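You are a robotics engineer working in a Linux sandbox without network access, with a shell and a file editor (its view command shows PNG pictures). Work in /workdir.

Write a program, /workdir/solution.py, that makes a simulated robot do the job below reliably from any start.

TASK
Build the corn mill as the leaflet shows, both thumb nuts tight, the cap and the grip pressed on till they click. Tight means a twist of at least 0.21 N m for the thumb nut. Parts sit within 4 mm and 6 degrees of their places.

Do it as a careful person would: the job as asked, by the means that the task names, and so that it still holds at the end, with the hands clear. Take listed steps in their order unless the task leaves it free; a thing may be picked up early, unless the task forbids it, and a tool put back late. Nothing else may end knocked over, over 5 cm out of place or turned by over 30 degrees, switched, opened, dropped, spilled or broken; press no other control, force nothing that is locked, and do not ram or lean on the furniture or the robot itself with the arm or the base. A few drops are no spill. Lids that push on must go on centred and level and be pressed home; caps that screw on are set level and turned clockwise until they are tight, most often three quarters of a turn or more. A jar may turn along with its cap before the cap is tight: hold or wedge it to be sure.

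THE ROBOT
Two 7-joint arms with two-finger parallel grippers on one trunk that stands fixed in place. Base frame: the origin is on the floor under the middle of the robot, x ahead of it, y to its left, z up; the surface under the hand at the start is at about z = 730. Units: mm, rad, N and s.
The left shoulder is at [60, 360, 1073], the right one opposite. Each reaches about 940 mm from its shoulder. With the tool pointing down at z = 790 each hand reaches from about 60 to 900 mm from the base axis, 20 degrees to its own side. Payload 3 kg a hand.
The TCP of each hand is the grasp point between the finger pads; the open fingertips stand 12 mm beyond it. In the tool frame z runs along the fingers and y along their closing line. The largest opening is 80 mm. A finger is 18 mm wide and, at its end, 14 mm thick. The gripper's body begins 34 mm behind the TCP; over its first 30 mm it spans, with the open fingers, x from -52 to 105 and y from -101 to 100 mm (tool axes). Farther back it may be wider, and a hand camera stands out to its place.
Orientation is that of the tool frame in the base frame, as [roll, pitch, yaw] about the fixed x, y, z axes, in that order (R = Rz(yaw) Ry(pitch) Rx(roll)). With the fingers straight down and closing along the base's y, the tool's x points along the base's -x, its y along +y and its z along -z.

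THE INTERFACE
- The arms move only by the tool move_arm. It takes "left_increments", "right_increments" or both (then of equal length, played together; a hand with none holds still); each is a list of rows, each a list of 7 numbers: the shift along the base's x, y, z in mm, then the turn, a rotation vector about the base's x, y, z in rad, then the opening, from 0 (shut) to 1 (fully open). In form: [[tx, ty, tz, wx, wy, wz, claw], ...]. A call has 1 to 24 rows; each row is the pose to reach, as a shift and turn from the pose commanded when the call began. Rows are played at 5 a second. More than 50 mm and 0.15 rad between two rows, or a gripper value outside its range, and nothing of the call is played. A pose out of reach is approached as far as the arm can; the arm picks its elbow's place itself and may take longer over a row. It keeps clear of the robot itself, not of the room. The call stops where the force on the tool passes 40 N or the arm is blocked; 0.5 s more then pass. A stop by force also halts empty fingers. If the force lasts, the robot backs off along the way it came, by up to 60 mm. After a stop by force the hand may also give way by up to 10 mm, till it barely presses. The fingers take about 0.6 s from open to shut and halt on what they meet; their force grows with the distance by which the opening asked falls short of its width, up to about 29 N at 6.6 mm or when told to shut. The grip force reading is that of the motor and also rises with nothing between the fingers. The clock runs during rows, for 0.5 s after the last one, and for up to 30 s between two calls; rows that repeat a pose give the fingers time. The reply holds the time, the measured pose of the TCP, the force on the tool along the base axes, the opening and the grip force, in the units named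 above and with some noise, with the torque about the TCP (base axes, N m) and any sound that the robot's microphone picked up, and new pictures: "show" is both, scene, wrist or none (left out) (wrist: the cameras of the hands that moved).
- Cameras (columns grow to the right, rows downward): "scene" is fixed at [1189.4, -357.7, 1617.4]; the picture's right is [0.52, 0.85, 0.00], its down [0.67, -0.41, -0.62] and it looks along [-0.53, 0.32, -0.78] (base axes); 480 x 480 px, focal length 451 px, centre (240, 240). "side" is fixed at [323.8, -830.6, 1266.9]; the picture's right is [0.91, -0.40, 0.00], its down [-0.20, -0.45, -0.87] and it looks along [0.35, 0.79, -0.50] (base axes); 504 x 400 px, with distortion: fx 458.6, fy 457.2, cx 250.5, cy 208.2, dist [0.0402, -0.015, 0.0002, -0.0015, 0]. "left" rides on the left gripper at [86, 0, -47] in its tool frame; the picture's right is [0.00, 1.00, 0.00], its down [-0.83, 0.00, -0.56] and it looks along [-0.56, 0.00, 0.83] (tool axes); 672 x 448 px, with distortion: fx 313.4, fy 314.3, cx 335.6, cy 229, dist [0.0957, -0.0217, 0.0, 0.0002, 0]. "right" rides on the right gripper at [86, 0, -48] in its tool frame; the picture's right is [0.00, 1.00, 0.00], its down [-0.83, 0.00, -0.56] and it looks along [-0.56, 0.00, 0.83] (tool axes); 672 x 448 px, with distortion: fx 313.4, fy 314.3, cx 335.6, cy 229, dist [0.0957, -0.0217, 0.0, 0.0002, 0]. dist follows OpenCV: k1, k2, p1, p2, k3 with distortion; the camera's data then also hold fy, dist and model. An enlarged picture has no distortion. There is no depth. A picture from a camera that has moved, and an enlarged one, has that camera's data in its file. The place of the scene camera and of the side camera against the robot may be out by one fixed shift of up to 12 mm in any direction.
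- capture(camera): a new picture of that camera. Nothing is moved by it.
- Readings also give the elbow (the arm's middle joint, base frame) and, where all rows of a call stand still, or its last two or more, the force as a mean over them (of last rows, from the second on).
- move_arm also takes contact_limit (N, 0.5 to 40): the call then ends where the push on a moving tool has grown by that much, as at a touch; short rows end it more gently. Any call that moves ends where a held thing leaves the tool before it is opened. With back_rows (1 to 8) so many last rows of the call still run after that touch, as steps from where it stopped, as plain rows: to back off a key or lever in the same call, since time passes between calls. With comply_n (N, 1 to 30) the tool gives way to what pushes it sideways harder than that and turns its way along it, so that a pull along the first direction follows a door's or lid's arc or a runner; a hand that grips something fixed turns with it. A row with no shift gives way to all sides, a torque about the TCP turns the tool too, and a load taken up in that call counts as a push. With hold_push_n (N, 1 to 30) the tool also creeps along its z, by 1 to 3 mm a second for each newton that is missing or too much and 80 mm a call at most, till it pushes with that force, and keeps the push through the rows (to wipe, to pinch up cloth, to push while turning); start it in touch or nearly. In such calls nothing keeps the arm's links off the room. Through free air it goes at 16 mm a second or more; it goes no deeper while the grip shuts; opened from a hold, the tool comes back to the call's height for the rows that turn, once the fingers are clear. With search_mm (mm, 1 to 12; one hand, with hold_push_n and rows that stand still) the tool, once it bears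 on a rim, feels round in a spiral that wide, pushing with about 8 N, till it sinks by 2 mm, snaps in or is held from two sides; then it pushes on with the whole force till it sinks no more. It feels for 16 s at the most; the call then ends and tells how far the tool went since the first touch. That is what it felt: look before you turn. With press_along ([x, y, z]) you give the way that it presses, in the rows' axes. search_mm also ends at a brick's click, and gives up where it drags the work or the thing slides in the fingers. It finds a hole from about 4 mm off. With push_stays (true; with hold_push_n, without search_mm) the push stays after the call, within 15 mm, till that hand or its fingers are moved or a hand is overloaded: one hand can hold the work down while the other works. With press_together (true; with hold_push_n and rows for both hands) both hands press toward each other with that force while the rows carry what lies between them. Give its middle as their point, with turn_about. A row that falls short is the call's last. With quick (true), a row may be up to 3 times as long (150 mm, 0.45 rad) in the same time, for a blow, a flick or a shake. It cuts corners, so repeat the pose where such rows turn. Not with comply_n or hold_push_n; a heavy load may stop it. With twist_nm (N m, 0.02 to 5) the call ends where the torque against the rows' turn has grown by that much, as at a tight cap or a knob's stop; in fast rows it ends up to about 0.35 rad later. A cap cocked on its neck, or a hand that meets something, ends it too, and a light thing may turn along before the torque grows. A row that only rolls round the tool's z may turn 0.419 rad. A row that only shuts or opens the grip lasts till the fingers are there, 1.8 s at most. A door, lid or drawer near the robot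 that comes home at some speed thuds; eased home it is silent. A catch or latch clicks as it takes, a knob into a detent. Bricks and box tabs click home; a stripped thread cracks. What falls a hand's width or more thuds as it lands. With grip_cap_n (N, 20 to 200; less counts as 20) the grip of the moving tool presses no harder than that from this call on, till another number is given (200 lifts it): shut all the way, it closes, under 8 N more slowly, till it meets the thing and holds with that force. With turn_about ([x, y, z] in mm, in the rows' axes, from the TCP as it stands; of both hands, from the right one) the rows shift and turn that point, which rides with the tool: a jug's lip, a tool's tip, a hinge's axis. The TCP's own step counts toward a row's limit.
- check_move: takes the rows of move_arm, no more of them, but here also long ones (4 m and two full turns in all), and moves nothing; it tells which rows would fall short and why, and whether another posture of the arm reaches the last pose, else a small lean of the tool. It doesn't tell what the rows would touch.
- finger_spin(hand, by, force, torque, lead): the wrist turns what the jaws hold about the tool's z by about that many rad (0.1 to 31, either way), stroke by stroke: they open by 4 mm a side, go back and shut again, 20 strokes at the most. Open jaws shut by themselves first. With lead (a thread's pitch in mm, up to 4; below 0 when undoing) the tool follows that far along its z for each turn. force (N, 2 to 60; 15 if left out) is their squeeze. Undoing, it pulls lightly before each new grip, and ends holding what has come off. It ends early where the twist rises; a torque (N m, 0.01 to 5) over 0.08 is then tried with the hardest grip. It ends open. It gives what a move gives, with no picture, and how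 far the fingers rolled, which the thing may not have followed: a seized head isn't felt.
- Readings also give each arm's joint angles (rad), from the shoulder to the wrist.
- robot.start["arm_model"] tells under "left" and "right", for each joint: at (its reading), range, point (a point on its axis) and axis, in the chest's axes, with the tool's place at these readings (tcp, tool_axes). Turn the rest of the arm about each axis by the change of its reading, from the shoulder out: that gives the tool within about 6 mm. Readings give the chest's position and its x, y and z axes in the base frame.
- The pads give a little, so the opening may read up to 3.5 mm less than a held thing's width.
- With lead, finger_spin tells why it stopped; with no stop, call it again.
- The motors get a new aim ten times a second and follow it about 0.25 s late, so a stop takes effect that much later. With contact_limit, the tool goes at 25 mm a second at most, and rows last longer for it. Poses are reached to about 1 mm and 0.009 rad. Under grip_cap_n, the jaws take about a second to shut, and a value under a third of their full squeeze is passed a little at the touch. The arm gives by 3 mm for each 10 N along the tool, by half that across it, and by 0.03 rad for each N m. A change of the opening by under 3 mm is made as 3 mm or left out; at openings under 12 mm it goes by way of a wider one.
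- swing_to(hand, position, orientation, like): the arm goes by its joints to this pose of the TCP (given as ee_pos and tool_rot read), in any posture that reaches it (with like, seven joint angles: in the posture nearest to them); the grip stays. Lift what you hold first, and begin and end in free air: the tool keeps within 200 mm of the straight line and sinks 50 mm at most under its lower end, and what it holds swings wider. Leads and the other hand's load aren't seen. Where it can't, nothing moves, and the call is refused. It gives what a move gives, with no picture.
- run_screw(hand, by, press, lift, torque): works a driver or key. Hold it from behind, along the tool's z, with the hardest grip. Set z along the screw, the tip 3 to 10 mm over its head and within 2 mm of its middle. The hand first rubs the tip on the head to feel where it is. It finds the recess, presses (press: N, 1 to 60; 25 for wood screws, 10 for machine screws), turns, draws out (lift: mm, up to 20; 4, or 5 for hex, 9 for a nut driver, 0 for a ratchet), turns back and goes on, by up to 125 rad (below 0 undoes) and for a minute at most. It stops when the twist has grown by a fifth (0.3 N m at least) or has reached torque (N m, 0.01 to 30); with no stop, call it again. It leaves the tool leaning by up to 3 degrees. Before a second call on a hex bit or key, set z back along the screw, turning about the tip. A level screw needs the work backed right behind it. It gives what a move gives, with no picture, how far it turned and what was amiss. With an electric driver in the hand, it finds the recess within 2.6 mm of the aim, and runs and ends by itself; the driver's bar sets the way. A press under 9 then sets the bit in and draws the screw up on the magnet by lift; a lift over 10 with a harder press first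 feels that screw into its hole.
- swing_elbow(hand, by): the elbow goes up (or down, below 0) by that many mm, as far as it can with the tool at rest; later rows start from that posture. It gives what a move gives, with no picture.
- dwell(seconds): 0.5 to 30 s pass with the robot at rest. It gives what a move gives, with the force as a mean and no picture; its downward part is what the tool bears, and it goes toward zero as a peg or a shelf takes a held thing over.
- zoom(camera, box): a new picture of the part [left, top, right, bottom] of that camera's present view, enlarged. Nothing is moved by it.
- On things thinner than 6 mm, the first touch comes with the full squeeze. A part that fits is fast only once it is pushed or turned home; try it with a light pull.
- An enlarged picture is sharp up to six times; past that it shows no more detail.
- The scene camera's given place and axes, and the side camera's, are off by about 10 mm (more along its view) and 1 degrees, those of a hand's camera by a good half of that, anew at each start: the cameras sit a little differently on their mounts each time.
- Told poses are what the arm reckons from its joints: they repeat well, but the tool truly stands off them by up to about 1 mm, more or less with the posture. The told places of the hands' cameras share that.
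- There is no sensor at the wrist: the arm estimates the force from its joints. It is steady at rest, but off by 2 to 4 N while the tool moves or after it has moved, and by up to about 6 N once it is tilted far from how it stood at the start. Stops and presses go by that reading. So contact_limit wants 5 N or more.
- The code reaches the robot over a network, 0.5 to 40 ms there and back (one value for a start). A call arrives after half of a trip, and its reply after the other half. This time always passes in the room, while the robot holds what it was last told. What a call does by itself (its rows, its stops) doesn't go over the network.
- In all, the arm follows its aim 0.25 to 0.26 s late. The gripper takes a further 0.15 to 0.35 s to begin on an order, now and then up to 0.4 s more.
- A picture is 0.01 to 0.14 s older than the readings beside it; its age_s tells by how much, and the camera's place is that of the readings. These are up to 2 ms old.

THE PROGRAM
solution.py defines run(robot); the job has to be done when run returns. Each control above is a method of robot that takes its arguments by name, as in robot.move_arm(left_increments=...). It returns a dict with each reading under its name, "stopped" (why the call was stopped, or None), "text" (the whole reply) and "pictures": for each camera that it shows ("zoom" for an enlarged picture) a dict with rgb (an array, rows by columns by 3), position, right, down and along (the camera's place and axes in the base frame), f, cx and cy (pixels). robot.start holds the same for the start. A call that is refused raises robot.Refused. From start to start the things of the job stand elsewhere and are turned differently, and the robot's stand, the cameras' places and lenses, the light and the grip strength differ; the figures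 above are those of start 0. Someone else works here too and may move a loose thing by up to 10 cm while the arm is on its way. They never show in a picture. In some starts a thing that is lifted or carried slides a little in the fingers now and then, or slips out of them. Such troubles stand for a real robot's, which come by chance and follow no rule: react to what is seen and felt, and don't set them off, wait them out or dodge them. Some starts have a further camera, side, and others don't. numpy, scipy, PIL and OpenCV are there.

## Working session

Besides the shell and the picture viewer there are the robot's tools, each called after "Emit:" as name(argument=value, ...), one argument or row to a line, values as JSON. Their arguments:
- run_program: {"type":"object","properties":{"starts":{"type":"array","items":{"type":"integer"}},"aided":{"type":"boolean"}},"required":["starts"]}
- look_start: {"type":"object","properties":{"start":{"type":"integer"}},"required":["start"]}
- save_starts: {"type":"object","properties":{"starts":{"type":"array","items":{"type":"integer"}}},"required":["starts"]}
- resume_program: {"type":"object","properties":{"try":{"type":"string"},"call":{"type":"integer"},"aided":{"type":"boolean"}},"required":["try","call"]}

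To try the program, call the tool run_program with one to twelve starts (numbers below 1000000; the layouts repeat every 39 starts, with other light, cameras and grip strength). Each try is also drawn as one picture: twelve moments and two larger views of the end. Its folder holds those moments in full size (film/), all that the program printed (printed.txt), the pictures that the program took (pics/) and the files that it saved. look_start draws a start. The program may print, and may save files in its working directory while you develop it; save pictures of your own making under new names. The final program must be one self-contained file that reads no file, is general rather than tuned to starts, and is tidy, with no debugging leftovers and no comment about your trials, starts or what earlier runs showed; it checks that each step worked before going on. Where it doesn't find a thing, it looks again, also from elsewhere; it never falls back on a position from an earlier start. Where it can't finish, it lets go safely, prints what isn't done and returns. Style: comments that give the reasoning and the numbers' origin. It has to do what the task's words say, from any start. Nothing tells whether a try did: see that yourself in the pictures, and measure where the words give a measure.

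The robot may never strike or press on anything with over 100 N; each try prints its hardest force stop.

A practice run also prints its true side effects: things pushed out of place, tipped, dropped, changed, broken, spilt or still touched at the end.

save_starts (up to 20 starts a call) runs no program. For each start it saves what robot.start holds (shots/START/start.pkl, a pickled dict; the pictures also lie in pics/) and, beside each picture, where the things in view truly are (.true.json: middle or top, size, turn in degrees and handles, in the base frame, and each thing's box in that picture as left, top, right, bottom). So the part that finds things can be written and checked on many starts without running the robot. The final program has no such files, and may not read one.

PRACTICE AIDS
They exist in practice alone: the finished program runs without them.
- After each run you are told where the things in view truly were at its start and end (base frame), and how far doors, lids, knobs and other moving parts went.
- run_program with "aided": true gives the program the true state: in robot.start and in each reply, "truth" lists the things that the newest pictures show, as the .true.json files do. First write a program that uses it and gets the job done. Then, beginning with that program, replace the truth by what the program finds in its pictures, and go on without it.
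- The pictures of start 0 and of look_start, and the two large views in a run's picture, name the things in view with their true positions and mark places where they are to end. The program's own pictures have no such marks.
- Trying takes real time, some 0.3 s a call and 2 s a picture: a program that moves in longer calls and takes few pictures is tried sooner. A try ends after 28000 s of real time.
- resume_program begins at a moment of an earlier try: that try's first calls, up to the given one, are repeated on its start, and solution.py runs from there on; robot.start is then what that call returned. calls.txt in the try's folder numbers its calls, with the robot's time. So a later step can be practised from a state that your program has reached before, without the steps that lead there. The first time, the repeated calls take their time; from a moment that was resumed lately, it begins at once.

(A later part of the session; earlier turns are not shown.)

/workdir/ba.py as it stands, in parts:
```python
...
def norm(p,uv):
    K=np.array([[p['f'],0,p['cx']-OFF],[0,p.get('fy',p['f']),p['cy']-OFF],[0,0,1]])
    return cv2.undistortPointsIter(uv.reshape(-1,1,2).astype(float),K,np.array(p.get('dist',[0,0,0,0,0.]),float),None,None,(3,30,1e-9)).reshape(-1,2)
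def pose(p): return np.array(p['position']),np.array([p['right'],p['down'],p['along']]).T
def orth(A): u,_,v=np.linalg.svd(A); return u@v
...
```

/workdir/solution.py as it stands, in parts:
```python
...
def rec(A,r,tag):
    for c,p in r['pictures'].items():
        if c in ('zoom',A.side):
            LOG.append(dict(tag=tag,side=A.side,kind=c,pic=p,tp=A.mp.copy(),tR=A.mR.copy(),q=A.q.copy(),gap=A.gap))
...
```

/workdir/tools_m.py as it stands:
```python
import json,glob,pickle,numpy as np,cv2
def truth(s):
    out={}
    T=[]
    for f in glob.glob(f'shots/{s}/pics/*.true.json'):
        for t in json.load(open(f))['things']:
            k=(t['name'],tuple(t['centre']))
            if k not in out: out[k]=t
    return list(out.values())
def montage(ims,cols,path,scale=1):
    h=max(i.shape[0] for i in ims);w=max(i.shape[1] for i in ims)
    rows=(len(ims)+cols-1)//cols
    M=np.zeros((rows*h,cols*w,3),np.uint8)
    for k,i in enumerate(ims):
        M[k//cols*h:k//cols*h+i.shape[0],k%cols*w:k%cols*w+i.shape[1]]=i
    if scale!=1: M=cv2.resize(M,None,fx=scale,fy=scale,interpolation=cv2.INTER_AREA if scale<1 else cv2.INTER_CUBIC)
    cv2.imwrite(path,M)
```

View /workdir/m1.png

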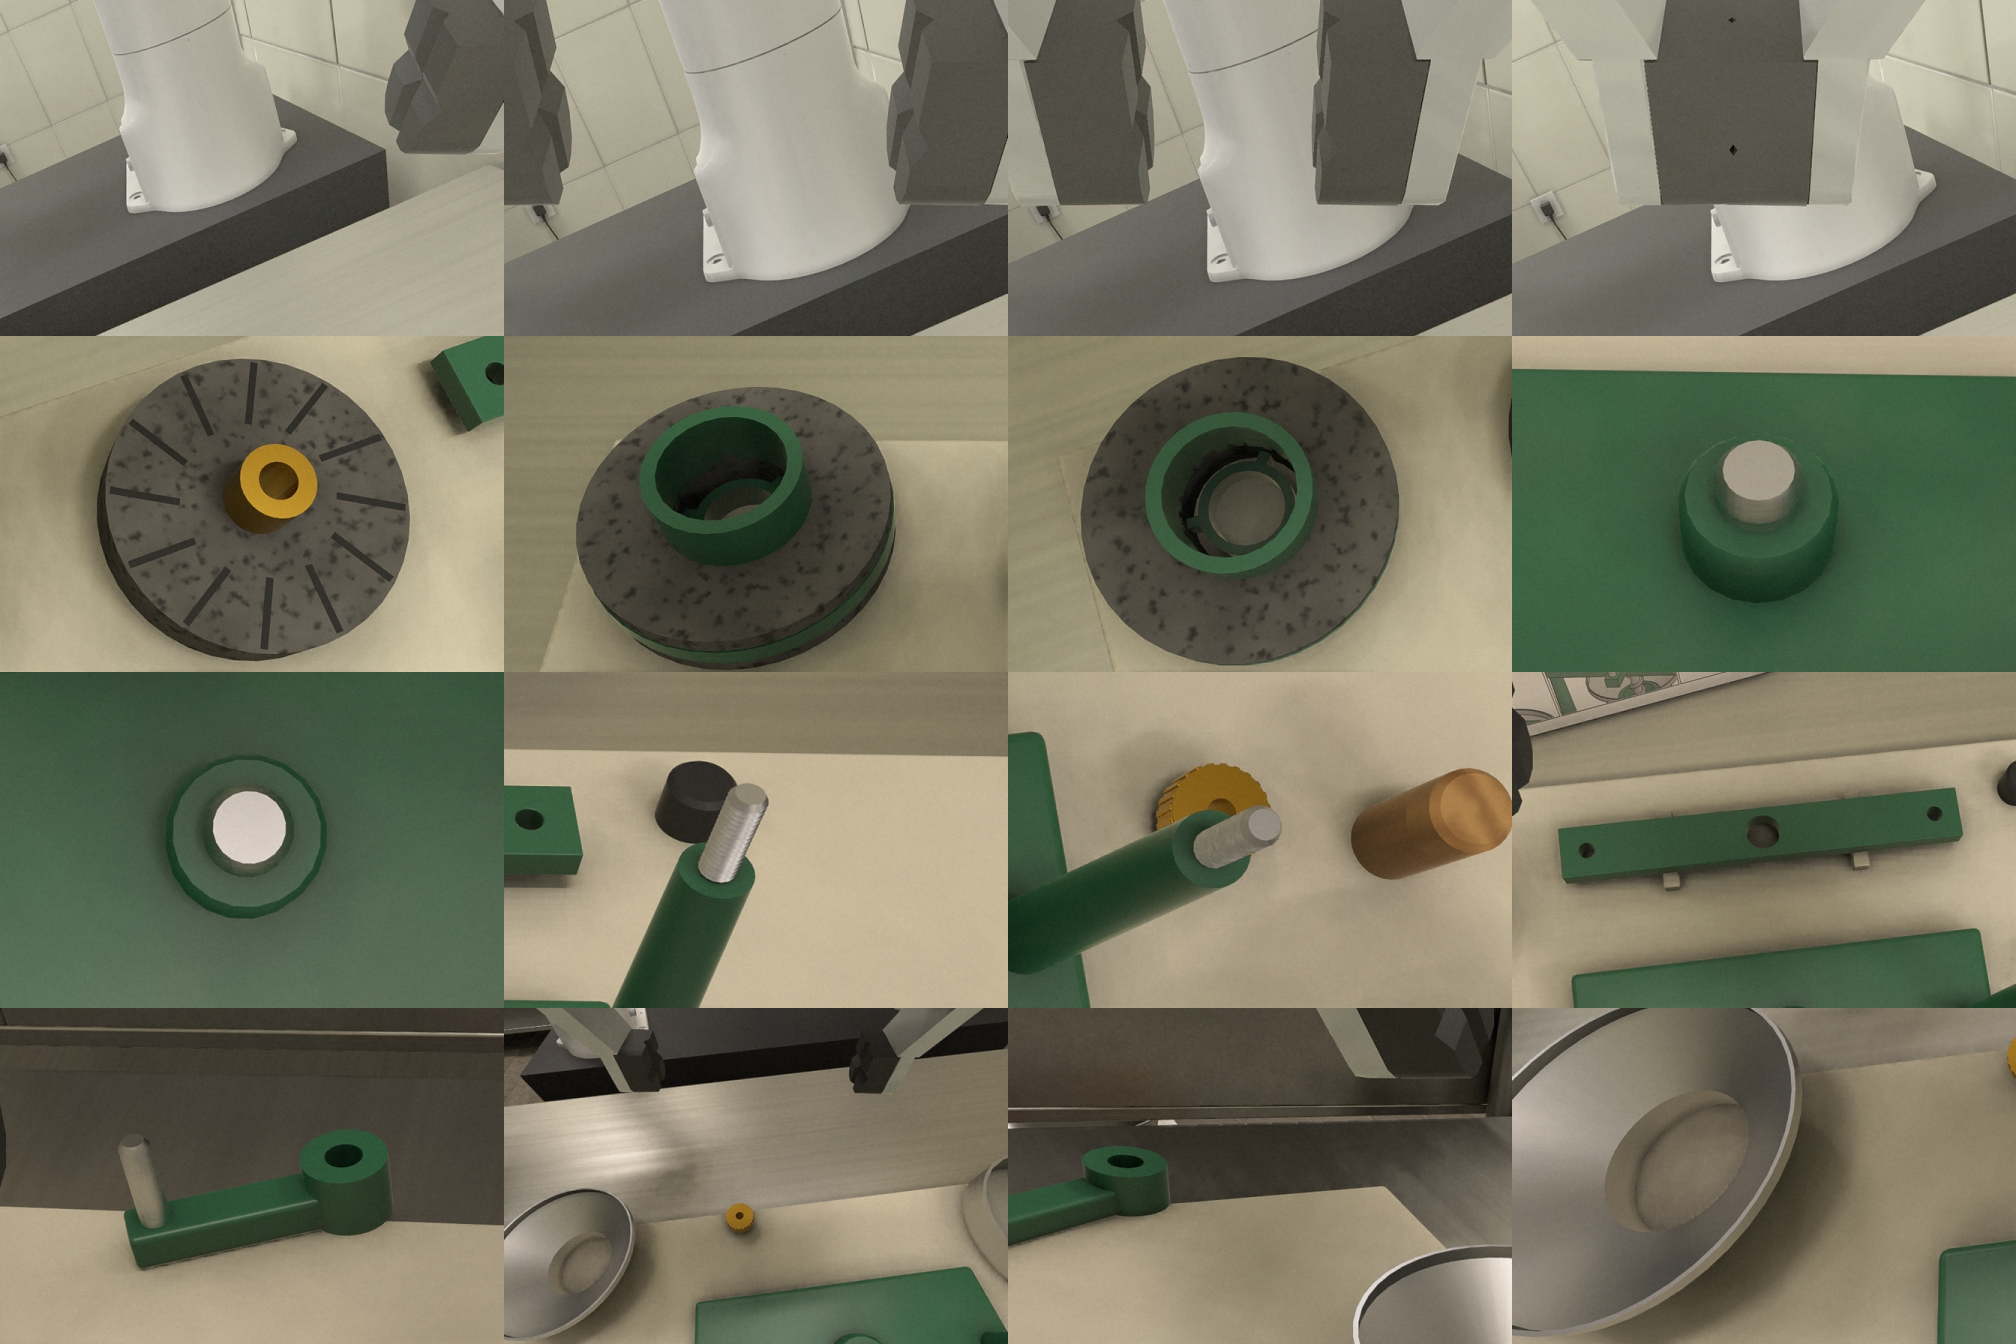

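```bash
cd /workdir
cat > t2.py <<'E'
from tools_m import *
def ortho(p,z,x0=300,x1=1200,y0=-850,y1=850,s=2):
    X,Y=np.meshgrid(np.arange(x1,x0,-s),np.arange(y1,y0,-s),indexing='ij')
    P=np.stack([X,Y,np.full_like(X,z)],-1)-p['position']; A=np.array([p['right'],p['down'],p['along']])
    v=P@A.T; u=v[...,:2]/np.maximum(v[...,2:],1); r2=(u**2).sum(-1,keepdims=True); d=p.get('dist',[0,0])
    u=u*(1+d[0]*r2+d[1]*r2**2)*p['f']+[p['cx'],p['cy']]; u[r2[...,0]>2]=-9
    im=cv2.remap(p['rgb'][...,::-1].copy(),u.astype(np.float32),None,cv2.INTER_LINEAR)
    for y in range(-800,801,100): cv2.putText(im,str(y),(int((y1-y)/s)-12,12),0,.35,(0,255,255)); cv2.line(im,(int((y1-y)/s),14),(int((y1-y)/s),450),(0,255,255),1) if y in(500,600,700,-500,-600) else 0
    for x in range(400,1200,100): cv2.putText(im,str(x),(0,int((x1-x)/s)+3),0,.35,(0,255,255))
    return im
ims=[]
for s,c,z in [(4,'scene',730),(4,'left',730),(4,'right',730),(4,'right',900),(12,'scene',730),(22,'right',900)]:
    d=pickle.load(open(f'shots/{s}/start.pkl','rb')); ims.append(ortho(d['pictures'][c],z))
montage(ims,2,'m1.png')
E
python3 t2.py
```

```text
(no output)
```

View /workdir/m1.png

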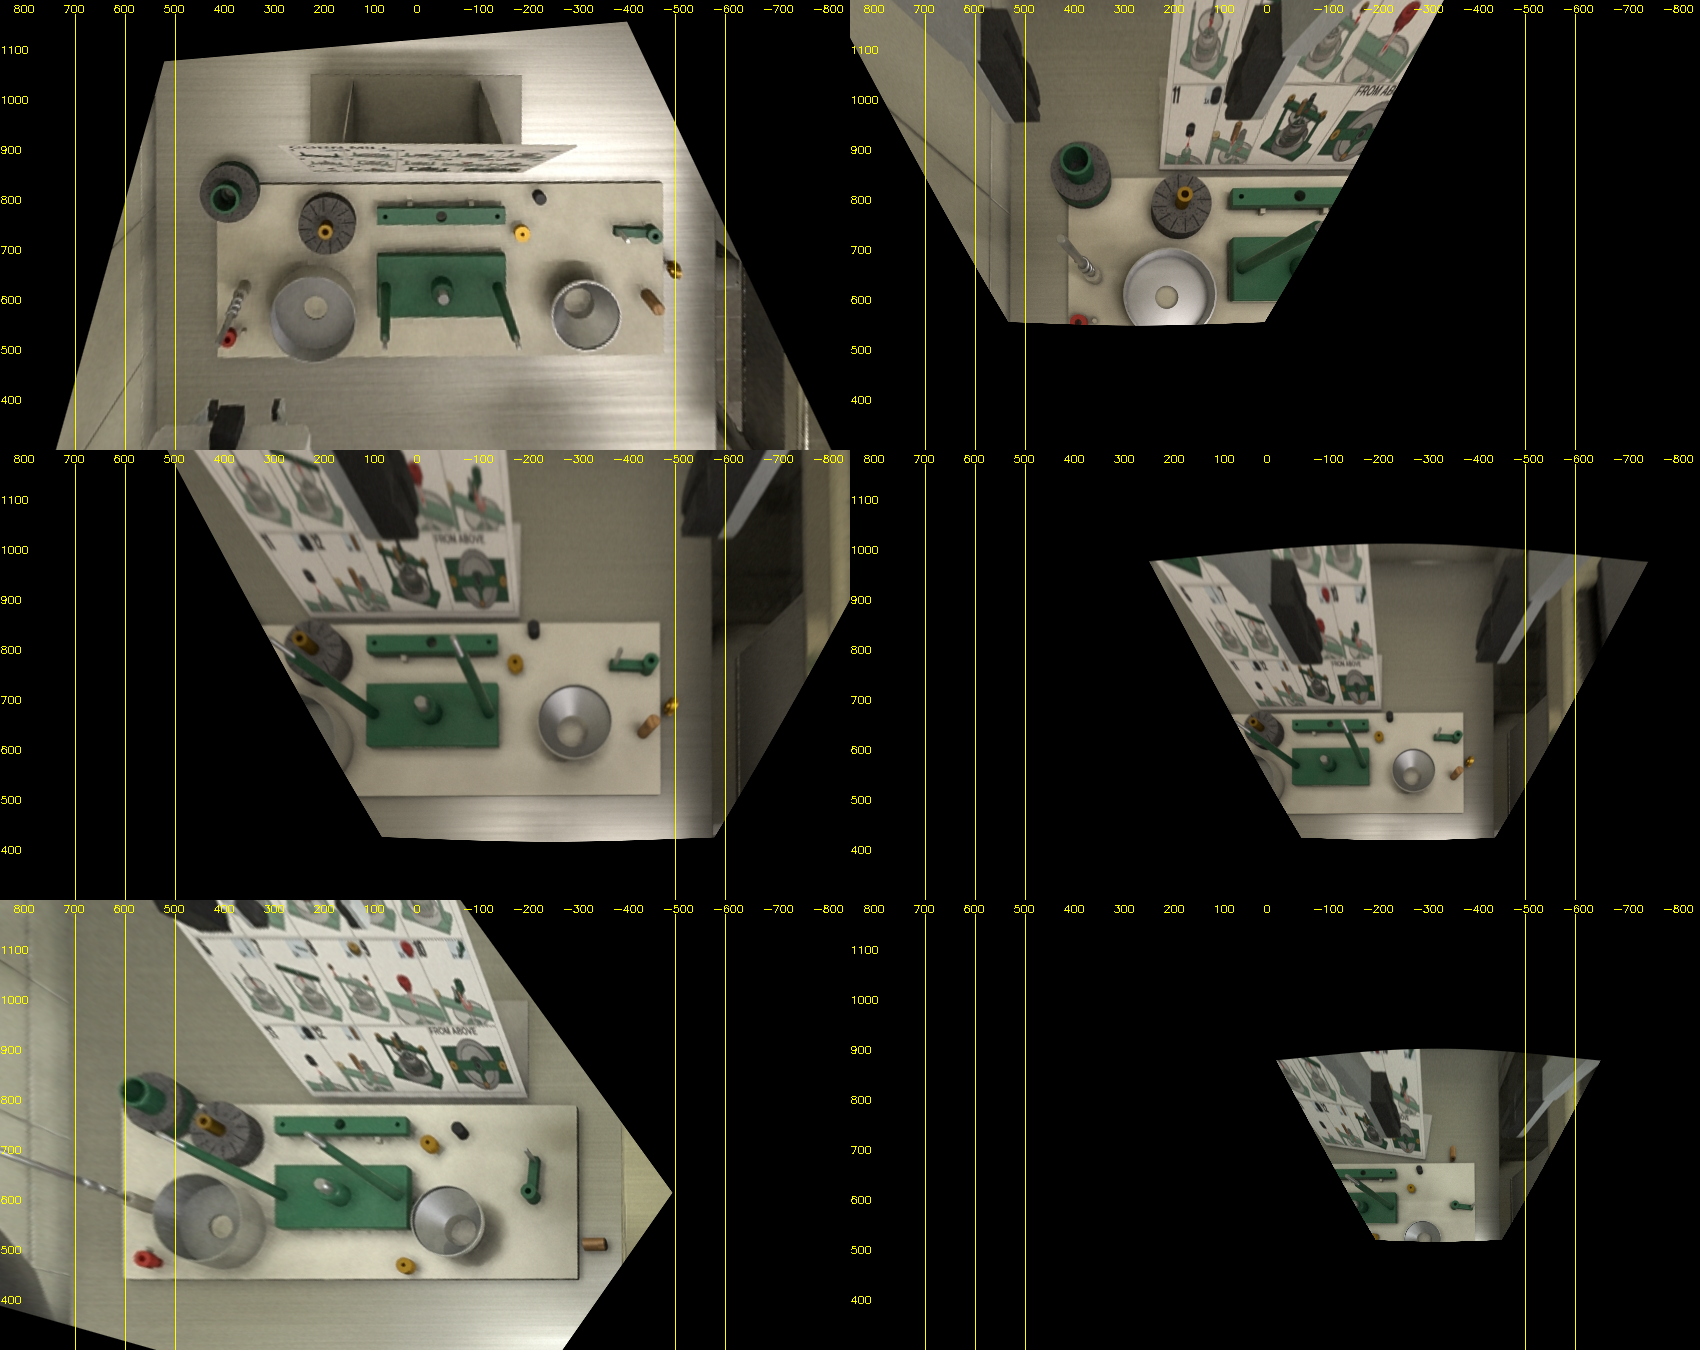

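```bash
cd /workdir
mkdir -p src; cat > src/a_head.py <<'E'
import itertools

import cv2
import numpy as np
from scipy import ndimage
from scipy.optimize import least_squares
from scipy.spatial.transform import Rotation

# ----------------------------------------------------------------------------------------------
# Poses: 4 x 4 matrices in the base frame, in mm
# ----------------------------------------------------------------------------------------------

UP = np.array([0.0, 0.0, 1.0])
DOWN = np.diag([-1.0, 1.0, -1.0])  # the tool's axes with the fingers down, camera toward the robot


def unit(v):
    v = np.asarray(v, float)
    return v / np.maximum(np.linalg.norm(v, axis=-1, keepdims=True), 1e-12)


def rot(vector):
    return cv2.Rodrigues(np.asarray(vector, float))[0]


def rotvec(R):
    return Rotation.from_matrix(R).as_rotvec()


def rot_z(angle):
    return rot(UP * angle)


def rot_between(a, b):
    """The smallest rotation that takes direction a to direction b."""
    a, b = unit(a), unit(b)
    axis = np.cross(a, b)
    if np.linalg.norm(axis) < 1e-9 and a @ b < 0:
        axis = np.cross(a, [0.6, 0.8, 0.0]) * 1e-9
    return rot(unit(axis) * np.arctan2(np.linalg.norm(axis), a @ b))


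def wrap(angle, period=2 * np.pi):
    return (angle + period / 2) % period - period / 2


def pose(p=(0, 0, 0), R=np.eye(3)):
    T = np.eye(4)
    T[:3, :3], T[:3, 3] = R, p
    return T


def inv(T):
    return pose(-T[:3, :3].T @ T[:3, 3], T[:3, :3].T)


def apply(T, points):
    return np.asarray(points, float) @ T[:3, :3].T + T[:3, 3]


def shifted(T, by):
    return pose(T[:3, 3] + by, T[:3, :3])


def heading(T):
    """The direction of a pose's x axis about the vertical."""
    return np.arctan2(T[1, 0], T[0, 0])


def tilt(T):
    """The angle between a pose's z axis and the vertical, in degrees."""
    return np.degrees(np.arccos(np.clip(T[2, 2], -1, 1)))


def tool_axes(yaw, lean=(0, 0, 0)):
    """Fingers down, turned by yaw about the vertical, then leaned by a level rotation vector."""
    return rot(lean) @ rot_z(yaw) @ DOWN


def yaw_and_lean(R):
    lean = rot_between(-UP, R[:, 2])
    level = lean.T @ R @ DOWN
    return np.arctan2(level[1, 0], level[0, 0]), rotvec(lean)


E
cat > src/b_shapes.py <<'E'
# ----------------------------------------------------------------------------------------------
# Shapes: what a camera should see of a part (edges, coloured surface) and what the part hides
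# ----------------------------------------------------------------------------------------------

GRAZE = 0.8  # mm: a surface this close to an edge is the edge's own and does not hide it


class Lathe:
    """A solid of revolution. The profile lists (radius, height) anticlockwise round its section;
    a third entry marks a corner that shows no clear edge."""

    def __init__(self, colour, profile, at=(0, 0)):
        self.colour = colour
        self.at = np.array([*at, 0.0])
        self.sharp = [len(corner) == 2 and corner[0] > 0 for corner in profile]
        self.a = np.array([corner[:2] for corner in profile], float)
        self.b = np.roll(self.a, -1, axis=0)

    def edges(self, eye, step):
        """Points and tangents on the corner circles and on the outlines seen from eye."""
        eye = eye - self.at
        points, tangents = [], []
        for (r, z), (r1, z1), sharp in zip(self.a, self.b, self.sharp):
            if sharp:
                t = np.linspace(0, 2 * np.pi, max(16, int(2 * np.pi * r / step)), endpoint=False)
                points.append(np.c_[r * np.cos(t), r * np.sin(t), 0 * t + z])
                tangents.append(np.c_[-np.sin(t), np.cos(t), 0 * t])
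            if z1 - z > 2.5 and r > 0:
                # The outline is where the sight line is tangent to this cone.
                c = (r + (r1 - r) / (z1 - z) * (eye[2] - z)) / (np.hypot(*eye[:2]) + 1e-9)
                count = max(2, int((z1 - z) / step))
                s = (np.arange(count)[:, None] + 0.5) / count
                for side in (-1, 1) if abs(c) < 0.97 else ():
                    t = np.arctan2(eye[1], eye[0]) + side * np.arccos(c)
                    low = np.array([r * np.cos(t), r * np.sin(t), z])
                    high = np.array([r1 * np.cos(t), r1 * np.sin(t), z1])
                    points.append(low + s * (high - low))
                    tangents.append(np.tile(unit(high - low), (count, 1)))
        if not points:
            return np.zeros((0, 3)), np.zeros((0, 3))
        return np.vstack(points) + self.at, np.vstack(tangents)

    def surface(self, step):
        points = []
        for a, b in zip(self.a, self.b):
            count = int(np.linalg.norm(b - a) / step + 0.7) if a[0] + b[0] > 0 else 0
            for r, z in a + (np.arange(count)[:, None] + 0.5) / max(count, 1) * (b - a):
                t = np.linspace(0, 2 * np.pi, max(4, int(2 * np.pi * r / step)), endpoint=False)
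                points.append(np.c_[r * np.cos(t), r * np.sin(t), 0 * t + z])
        return np.vstack(points) + self.at

    def hides(self, eye, points):
        """Which sight lines from the points to eye cross one of the cones or flat rings."""
        p, d = points - self.at, unit(eye - points)
        length = np.linalg.norm(eye - points, axis=1)
        dd, pd, pp = (d[:, :2] ** 2).sum(1), (p[:, :2] * d[:, :2]).sum(1), (p[:, :2] ** 2).sum(1)
        hit = np.zeros(len(p), bool)
        with np.errstate(all="ignore"):
            for (r0, z0), (r1, z1) in zip(self.a, self.b):
                if z0 == z1:
                    t = (z0 - p[:, 2]) / d[:, 2]
                    r = np.sqrt(pp + 2 * t * pd + t * t * dd)
                    hit |= (t > GRAZE) & (t < length) & ((r - r0) * (r - r1) <= 0)
                elif r0 + r1 > 0:
                    slope = (r1 - r0) / (z1 - z0)
                    r, dr = r0 + slope * (p[:, 2] - z0), slope * d[:, 2]
                    a, b, c = dd - dr * dr, pd - r * dr, pp - r * r
                    root = np.sqrt(b * b - a * c)
                    for t in ((-b - root) / a, (-b + root) / a):
                        z = p[:, 2] + t * d[:, 2]
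                        hit |= (t > GRAZE) & (t < length) & ((z - z0) * (z - z1) <= 0)
        return hit

    def distance(self, points):
        """Distance to the solid with its bores and hollows filled; negative inside."""
        p = points - self.at
        r, z = np.hypot(p[:, 0], p[:, 1]), p[:, 2]
        gap = np.c_[r - self.a[:, 0].max(), np.maximum(self.a[:, 1].min() - z, z - self.a[:, 1].max())]
        return np.linalg.norm(np.maximum(gap, 0), axis=1) + np.minimum(gap.max(1), 0)


class Box:
    def __init__(self, colour, x, y, z):
        self.colour = colour
        self.low, self.high = np.array([x, y, z], float).T

    def edges(self, eye, step):
        points, tangents = [], []
        for k in range(3):
            count = max(1, int((self.high[k] - self.low[k]) / step))
            for ends in itertools.product((0, 1), repeat=2):
                line = np.tile(np.where(np.insert(ends, k, 0), self.high, self.low), (count, 1))
                line[:, k] += (np.arange(count) + 0.5) / count * (self.high[k] - self.low[k])
                points.append(line)
                tangents.append(np.tile(np.eye(3)[k], (count, 1)))
        return np.vstack(points), np.vstack(tangents)

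    def surface(self, step, rim=False):
        """Points on the faces: the middles of a grid's cells, or with rim its nodes."""
        size = self.high - self.low
        counts = np.maximum(1, np.round(size / step)).astype(int)
        ticks = [np.arange(n + 1) / n if rim else (np.arange(n) + 0.5) / n for n in counts]
        faces = [np.stack(np.meshgrid(*ticks[:k], [0, 1], *ticks[k + 1:]), -1).reshape(-1, 3) for k in range(3)]
        return self.low + np.unique(np.vstack(faces), axis=0) * size

    def hides(self, eye, points):
        d = unit(eye - points) + 1e-12
        t0, t1 = (self.low - points) / d, (self.high - points) / d
        enter, leave = np.minimum(t0, t1).max(1), np.maximum(t0, t1).min(1)
        return (leave > np.maximum(enter, GRAZE)) & (enter < np.linalg.norm(eye - points, axis=1))

    def distance(self, points):
        gap = np.maximum(self.low - points, points - self.high)
        return np.linalg.norm(np.maximum(gap, 0), axis=1) + np.minimum(gap.max(1), 0)


class Shape:
    """A rigid thing made of lathes and boxes. Its origin is at its foot, z along its axis."""

    def __init__(self, *solids):
        self.solids = solids
        rough = np.vstack([solid.surface(4.0) for solid in solids])
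        self.middle = (rough.min(0) + rough.max(0)) / 2
        self.radius = np.linalg.norm(rough - self.middle, axis=1).max() + 2
        self.step = np.clip(self.radius / 12, 1.5, 5.0)  # a few hundred edge points for any size
        self.round = all(isinstance(solid, Lathe) and not solid.at.any() for solid in solids)
        patches = [solid.surface(2 * self.step) for solid in solids]
        self.skin = np.vstack(patches)
        self.skin_colour = np.concatenate([[s.colour] * len(p) for s, p in zip(solids, patches)])

    def edges(self, eye):
        points, tangents = zip(*(solid.edges(eye, self.step) for solid in self.solids))
        return np.vstack(points), np.vstack(tangents)

    def hides(self, eye, points):
        return np.any([solid.hides(eye, points) for solid in self.solids], axis=0)

    def distance(self, points):
        return np.min([solid.distance(points) for solid in self.solids], axis=0)


def hidden(things, eye, points):
    """Which points are hidden from eye by any of the (shape, pose) pairs."""
    mask = np.zeros(len(points), bool)
    sight = unit(points - eye)
    for shape, T in things:
        to_middle = apply(T, shape.middle) - eye
        near = ~mask & (to_middle @ to_middle - (sight @ to_middle) ** 2 < shape.radius ** 2)
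        if near.any():
            back = inv(T)
            mask[near] = shape.hides(apply(back, eye), apply(back, points[near]))
    return mask


E
cat > src/d_view.py <<'E'
# ----------------------------------------------------------------------------------------------
# Pictures and model fitting
# ----------------------------------------------------------------------------------------------

# The hand camera's nominal pose in the tool frame (columns: the picture's right, down, along).
CAMERA = pose((85.7, 0.0, -47.5), np.array([[0, 1, 0], [-0.8268, 0, -0.5625], [-0.5625, 0, 0.8268]]).T)


class View:
    """One picture of a hand camera with the camera's true pose."""

    def __init__(self, picture, mount, tool=None, gap=80.0):
        axes = np.array([picture["right"], picture["down"], picture["along"]], float).T
        self.told = pose(picture["position"], Rotation.from_matrix(axes).as_matrix())
        self.rgb = np.asarray(picture["rgb"])
        self.size = np.array(self.rgb.shape[1::-1])
        self.f = np.array([picture["f"], picture.get("fy", picture["f"])])
        self.centre = np.array([picture["cx"], picture["cy"]]) - 0.5  # pixel centres are whole numbers
        self.k1, self.k2 = picture.get("dist", (0, 0))[:2]
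        self.tool, self.gap = tool, gap
        self.set_mount(mount)
        # On a logarithmic scale an edge is as strong in shade as in light.
        self.log = cv2.GaussianBlur(np.log(self.rgb.astype(np.float32) + 25), (0, 0), 0.8)

    def set_mount(self, mount):
        self.T = self.told @ mount
        self.eye = self.T[:3, 3]

    def project(self, points):
        v = (points - self.eye) @ self.T[:3, :3]
        u = v[..., :2] / np.maximum(v[..., 2:], 1.0)
        r2 = np.minimum((u * u).sum(-1, keepdims=True), 2.0)
        return u * (1 + self.k1 * r2 + self.k2 * r2 * r2) * self.f + self.centre

    def local_rays(self, pixels):
        u = seen = (np.asarray(pixels, float) - self.centre) / self.f
        for _ in range(6):
            r2 = (u * u).sum(-1, keepdims=True)
            u = seen / (1 + self.k1 * r2 + self.k2 * r2 * r2)
        return unit(np.concatenate([u, np.ones_like(u[..., :1])], -1))

    def rays(self, pixels):
        return self.local_rays(pixels) @ self.T[:3, :3].T

    def at_height(self, pixels, z):
        rays = self.rays(pixels)
        return self.eye + rays * (z - self.eye[2]) / np.minimum(rays[..., 2:], -1e-3)

    def inside(self, pixels, margin=3):
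        return ((pixels > margin) & (pixels < self.size - 1 - margin)).all(-1)

    def scale(self, point):
        """Pixels per mm at a point."""
        return self.f[0] / max((point - self.eye) @ self.T[:3, 2], 20.0)


def sample(image, pixels):
    """Bilinear samples of an image at an array of pixels of shape (rows, columns, 2)."""
    return cv2.remap(image, pixels.astype(np.float32), None, cv2.INTER_LINEAR, borderMode=cv2.BORDER_REPLICATE)


def calibrate(views):
    """The camera's offset from its told pose: the one that makes the sight lines of features that
    are matched between pictures meet. Also returns the features' places and the median miss."""
    sift = cv2.SIFT_create(2500, contrastThreshold=0.012, enable_precise_upscale=True)
    features = []
    for view in views:
        keys, descriptors = sift.detectAndCompute(cv2.cvtColor(view.rgb, cv2.COLOR_RGB2GRAY), None)
        features.append((np.array([key.pt for key in keys]), descriptors))
    first, second, rays = [], [], []
    for i, j in itertools.combinations(range(len(views)), 2):
        (a, da), (b, db) = features[i], features[j]
        if min(len(a), len(b)) < 10 or np.linalg.norm(views[i].eye - views[j].eye) < 30:
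            continue
        for best, other in cv2.BFMatcher().knnMatch(da, db, k=2):
            u, v = a[best.queryIdx], b[best.trainIdx]
            if best.distance < 0.72 * other.distance and np.linalg.norm(u - v) > 5:  # not the fingers
                first.append(i)
                second.append(j)
                rays.append([views[i].local_rays(u), views[j].local_rays(v)])
    rays, told = np.array(rays).reshape(-1, 2, 3), np.array([view.told for view in views])

    def meet(x):
        T = told @ pose(x[:3], rot(x[3:]))
        a = np.einsum("nij,nj->ni", T[first, :3, :3], rays[:, 0])
        b = np.einsum("nij,nj->ni", T[second, :3, :3], rays[:, 1])
        base, normal = T[second, :3, 3] - T[first, :3, 3], np.cross(a, b)
        depth = (np.cross(base, b) * normal).sum(1) / ((normal ** 2).sum(1) + 1e-12)
        return (unit(normal) * base).sum(1), depth, T[first, :3, 3] + a * depth[:, None], normal

    x = np.zeros(6)
    spread = np.array([6, 6, 8, 0.01, 0.01, 0.01])  # how far the task says that a mount is out
    _, depth, _, normal = meet(x)
    good = (depth > 100) & (depth < 800) & (np.linalg.norm(normal, axis=1) > 0.08)
    if good.sum() < 30:
        return np.eye(4), np.zeros((0, 3)), np.inf
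    for softness in (4.0, 1.5, 0.4):
        x = least_squares(lambda x: np.r_[meet(x)[0][good], 0.3 * x / spread], x,
                          loss="cauchy", f_scale=softness, x_scale=spread).x
    miss, _, places, _ = meet(x)
    good &= abs(miss) < 1.5
    return pose(x[:3], rot(x[3:])), places[good], np.median(abs(miss[good]))


E
cat > src/f_arm.py <<'E'
# ----------------------------------------------------------------------------------------------
# The arms
# ----------------------------------------------------------------------------------------------

class Arm:
    def __init__(self, robot, side):
        self.robot, self.side = robot, side
        self.sign = 1 if side == "left" else -1
        start, model = robot.start, robot.start["arm_model"][side]
        chest = pose(start["chest position"], np.array(start["chest axes"], float).T)
        self.points = apply(chest, model["point"])
        self.axes = unit(model["axis"]) @ chest[:3, :3].T
        self.q_model, self.limits = np.array(model["at"]), np.array(model["range"])
        self.tool_model = chest @ pose(model["tcp"], np.array(model["tool_axes"], float).T)
        self.shoulder = self.points[0]
        self.mount = np.eye(4)
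        self.read(start)
        self.opening = min(self.gap, 80.0)

    def read(self, reply):
        side = self.side
        self.T = pose(reply[side + "_ee_pos"], Rotation.from_euler("xyz", reply[side + "_tool_rot"]).as_matrix())
        self.p = self.T[:3, 3]
        self.q = np.array(reply[side + "_joint angles"])
        self.gap = reply[side + "_finger_gap"]
        self.force = np.array(reply[side + "_ft_force"])
        self.torque = np.array(reply[side + "_torque"])
        return reply

    # Kinematics

    def forward(self, q):
        """The tool's pose, and a point and the direction of each joint's axis."""
        T, points, axes = np.eye(4), [], []
        for point, axis, turn in zip(self.points, self.axes, q - self.q_model):
            points.append(apply(T, point))
            axes.append(T[:3, :3] @ axis)
            R = rot(axis * turn)
            T = T @ pose(point - R @ point, R)
        return T @ self.tool_model, np.array(points), np.array(axes)

    def azimuth(self, p):
        return np.arctan2(p[1] - self.shoulder[1], p[0] - self.shoulder[0])

    def wrist_yaw(self, yaw, p):
        """Yaw unwrapped into the last joint's range, which is centred on the arm's own direction."""
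        middle = self.azimuth(p) + self.sign * self.limits[6].mean()
        return middle + wrap(yaw - middle)

    def solve(self, T):
        """Joint angles for a tool pose with the elbow up and all joints off their limits, or None."""
        p = T[:3, 3]
        yaw = self.wrist_yaw(yaw_and_lean(T[:3, :3])[0], p)
        q = np.array([-self.sign * self.azimuth(p), 0.5, 0, 1.7, 0, 0.95, self.sign * (yaw - self.azimuth(p))])
        free = [0, 1, 3, 4, 5, 6]  # the third joint stays at zero: the elbow in the arm's own plane
        for _ in range(25):
            now, points, axes = self.forward(q)
            error = np.r_[(p - now[:3, 3]) / 300, rotvec(T[:3, :3] @ now[:3, :3].T)]
            if np.linalg.norm(error) < 2e-3:
                inside = (q > self.limits[:, 0] + 0.2) & (q < self.limits[:, 1] - 0.2)
                return q if inside.all() and q[3] > 0.55 else None  # the arm is straight at 0.47
            J = np.c_[np.cross(axes, now[:3, 3] - points) / 300, axes].T[:, free]
            q[free] += np.clip(J.T @ np.linalg.solve(J @ J.T + 1e-3 * np.eye(6), error), -0.4, 0.4)
        return None

    # Motion

    def play(self, poses, **options):
        """Plays tool poses as rows. They count from the measured pose, so repeating a move corrects it."""
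        rows = [[*map(float, T[:3, 3] - self.p), *map(float, rotvec(T[:3, :3] @ self.T[:3, :3].T)),
                 float(self.opening / 80)] for T in poses]
        return self.read(self.robot.move_arm(**{self.side + "_increments": rows}, **options))

    def line(self, A, B, step=45.0):
        """Poses from A to B in a straight line; the wrist turns the way that its range allows."""
        (yaw0, lean0), (yaw1, lean1) = yaw_and_lean(A[:3, :3]), yaw_and_lean(B[:3, :3])
        if abs(wrap(yaw1 - yaw0)) < 0.3:
            yaw1 = yaw0 + wrap(yaw1 - yaw0)
        else:
            yaw0, yaw1 = self.wrist_yaw(yaw0, A[:3, 3]), self.wrist_yaw(yaw1, B[:3, 3])
        shift = B[:3, 3] - A[:3, 3]
        turn = np.hypot(yaw1 - yaw0, np.linalg.norm(lean1 - lean0)) + 0.5 * abs(yaw1 - yaw0) * np.linalg.norm(lean1)
        count = int(max(np.linalg.norm(shift) / step, turn / 0.13)) + 1
        return [pose(A[:3, 3] + s * shift, tool_axes(yaw0 + s * (yaw1 - yaw0), lean0 + s * (lean1 - lean0)))
                for s in np.arange(1, count + 1) / count]

    def move(self, *goals, step=45.0, rest=0, **options):
        """Goes through the goals; returns why it stopped, or None."""
        poses = [T for A, B in zip((self.T, *goals), goals) for T in self.line(A, B, step)]
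        while poses:
            batch, poses = poses[:20], poses[20:]
            reply = self.play(batch + batch[-1:] * (0 if poses else rest), **options)
            if reply["stopped"]:
                return reply["stopped"]
            if poses:
                poses = self.line(self.T, poses[0], step) + poses[1:]
        return None

    def set_opening(self, opening, **options):
        self.opening = float(np.clip(opening, 0, 80))
        return self.play([self.T] * 2, **options)

    # Pictures

    def view(self, picture):
        return View(picture, self.mount, self.T, self.gap)

    def capture(self):
        return self.view(self.robot.capture(camera=self.side)["pictures"][self.side])

    def zoom(self, points, margin=0.0):
        """An enlarged picture that holds the points, with a margin in mm round them."""
        lens = self.lens
        lens.told = self.T @ CAMERA
        lens.set_mount(self.mount)
        pixels = lens.project(np.asarray(points, float))
        pixels = np.clip(pixels, 0, lens.size)
        half = (pixels.max(0) - pixels.min(0)) / 2 + margin * lens.scale(np.mean(points, axis=0))
        half = np.clip((half / lens.size).max(), 1 / 12, 0.499) * lens.size  # sharp up to six times
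        middle = np.clip((pixels.max(0) + pixels.min(0)) / 2, half + 0.01, lens.size - half - 0.01)
        box = [float(v) for v in (*(middle - half), *(middle + half))]
        return self.view(self.robot.zoom(camera=self.side, box=box)["pictures"]["zoom"])


E
python3 - <<'E'
s=open('src/f_arm.py').read()
s=s.replace("        self.opening = min(self.gap, 80.0)\n","        self.opening = min(self.gap, 80.0)\n        self.lens = self.view(start[\"pictures\"][side])\n")
open('src/f_arm.py','w').write(s)
E
cat src/a_head.py src/b_shapes.py src/d_view.py src/f_arm.py > solution.py; cat >> solution.py <<'E'
import pickle,time
LOG=[]
def run(robot):
    t0=time.time()
    L=Arm(robot,'left'); R=Arm(robot,'right')
    def rec(A,v,tag): LOG.append(dict(tag=tag,side=A.side,v={k:x for k,x in v.__dict__.items() if k!='log'},q=A.q))
    def views(A,c,items,dist,angs):
        for yaw,t in angs:
            Rm=rot_z(yaw)@rot([0,t,0])@DOWN
            eye=np.array(c)-dist*(Rm@CAMERA[:3,2]); T=pose(eye-Rm@CAMERA[:3,3],Rm)
            q=A.solve(T)
            if q is None: print('no ik',c,yaw,t); continue
            st=A.move(T,rest=2); print(A.side,st,np.round(A.p-T[:3,3],1),np.round(A.q-q,2),np.round(A.p))
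            rec(A,A.capture(),'wide')
            for n,P,sz in items: rec(A,A.zoom([P],sz/2),n)
    R.move(pose([500,-400,1050],DOWN))
    views(L,(780,260,770),[('bed',(768,186,763),125),('runner',(791,342,763),125)],290,[(0,-.3),(.9,0),(-.7,0),(0,.4)])
    views(L,(590,300,770),[('pan',(567,204,759),185),('bush',(526,384,751),45),('shaft',(639,352,812),160)],320,[(0,-.2),(1.3,-.1),(-.7,0),(0,.55)])
    L.move(pose([500,380,1050],DOWN))
    views(R,(645,-33,800),[('boss',(645,-33,780),70),('stud',(643,-143,890),50),('stud2',(647,77,890),50),('bridge',(780,-34,755),190)],340,[(0,-.2),(.9,0),(-.6,0),(0,.5)])
    views(R,(620,-300,760),[('hopper',(534,-269,767),140),('crank',(633,-465,762),100),('grip',(660,-264,763),60),('nut',(672,-206,750),45),('cap',(797,-204,751),45)],310,[(0,-.2),(.7,0),(-.9,0),(0,.5)])
    pickle.dump(LOG,open('log.pkl','wb')); print(time.time()-t0)
E
```

```text
(no output)
```

Emit:
run_program(
  starts=[0],
  aided=true,
)

```text
start 0: the program ran to its end; ended at 46 s after 80 calls; force stops 0; side effects: none; picture: runs/008_start0/film.png
truly, at the start (base frame, mm): mill base middle [645.0, -33.0, 823.0], turned -91.0 degrees; masa pan middle [567.0, 204.0, 759.0], turned -102.0 degrees; bed stone middle [768.0, 186.0, 763.0], turned -91.0 degrees; runner stone middle [791.0, 342.0, 763.0], turned -35.0 degrees; corn hopper middle [534.0, -269.0, 767.0], turned 23.0 degrees; feed shaft middle [639.0, 352.0, 812.0], turned -91.0 degrees; mill bridge middle [780.0, -34.0, 755.0], turned -91.0 degrees; red nylon bush middle [526.0, 384.0, 751.0], turned -42.0 degrees; mill crank middle [633.0, -465.0, 762.0], turned 112.0 degrees; thumb nut middle [672.0, -206.0, 750.0], turned -45.0 degrees; thumb nut middle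 [507.0, -111.0, 750.0], turned -36.0 degrees; black shaft cap middle [797.0, -204.0, 751.0], turned -105.0 degrees; wooden grip middle [660.0, -264.0, 763.0], turned -100.0 degrees; cream prep board middle [665.0, -33.0, 749.0], turned -91.0 degrees
truly, at the end (base frame, mm): mill base middle [645.0, -33.0, 823.0], turned -91.0 degrees; masa pan middle [567.0, 204.0, 759.0], turned -102.0 degrees; bed stone middle [768.0, 186.0, 763.0], turned -91.0 degrees; runner stone middle [791.0, 342.0, 763.0], turned -35.0 degrees; corn hopper middle [534.0, -269.0, 767.0], turned 23.0 degrees; feed shaft middle [639.0, 352.0, 812.0], turned -91.0 degrees; mill bridge middle [780.0, -34.0, 755.0], turned -91.0 degrees; red nylon bush middle [526.0, 384.0, 751.0], turned -42.0 degrees; mill crank middle [633.0, -465.0, 762.0], turned 112.0 degrees; thumb nut middle [672.0, -206.0, 750.0], turned -45.0 degrees; thumb nut middle [507.0, -111.0, 750.0], turned -36.0 degrees; black shaft cap middle [797.0, -204.0, 751.0], turned -105.0 degrees; wooden grip middle [660.0, -264.0, 763.0], turned -100.0 degrees; cream prep board middle [665.0, -33.0, 749.0], turned -91.0 degrees; dial middle [590.0, -710.0, 948.0], turned to 0.0 degrees (shut 0.0, open 355.0); kitchen timer middle [590.0, -710.0, 917.0], turned -100.0 degrees
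truly, parts that move: dial turns from 0 (shut) to 355 (open) degrees: 0 at the start, 0 to 0 on the way, 0 at the end
left None [-0.   0.5  0.4] [-0.04  0.    0.04 -0.   -0.01  0.01  0.01] [649. 260. 931.]
left None [-0.2 -0.2 -0.7] [ 0.04  0.   -0.04 -0.    0.02  0.   -0.01] [732. 199. 962.]
left None [ 0.1 -0.1  0.6] [-0.15  0.01  0.17 -0.01 -0.09  0.01  0.05] [721. 310. 963.]
no ik (780, 260, 770) 0 0.4
left None [-0.1  0.4 -1. ] [-0.17 -0.    0.19 -0.    0.13  0.   -0.09] [454. 300. 963.]
left None [-0.2 -0.1  0.5] [-0.49  0.01  0.5   0.   -0.05  0.    0.03] [559. 189. 977.]
left None [ 0.7 -0.3 -0.1] [-0.21 -0.    0.21  0.    0.04 -0.01 -0.02] [519. 360. 987.]
left None [-0.1  0.2  0. ] [-0.22  0.01  0.27  0.   -0.09 -0.    0.07] [ 623.  300. 1004.]
right None [-0.  -0.3  0.5] [-0.44 -0.    0.44  0.    0.    0.   -0.01] [ 495.  -33. 1008.]
right None [ 0.5 -0.7 -0.6] [-0.34  0.01  0.35  0.   -0.05 -0.    0.03] [ 580. -116. 1033.]
right None [-0.1  0.5  0.3] [-0.27  0.01  0.3  -0.   -0.1   0.01  0.06] [ 558.   27. 1034.]
no ik (645, -33, 800) 0 0.5
right None [-0.8 -0.2 -0. ] [-0.02 -0.    0.02  0.    0.01 -0.   -0.01] [ 491. -300.  947.]
right None [ 0.1  0.  -0.1] [ 0.12 -0.   -0.12  0.   -0.01  0.    0.01] [ 552. -357.  969.]
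right None [0.5 0.2 0.3] [-0.   -0.    0.    0.   -0.01 -0.    0.01] [ 565. -230.  969.]
right None [ 0.2 -0.2 -0.7] [-0.02  0.    0.02 -0.   -0.01  0.    0.  ] [ 642. -300.  985.]
100.07980799674988
```

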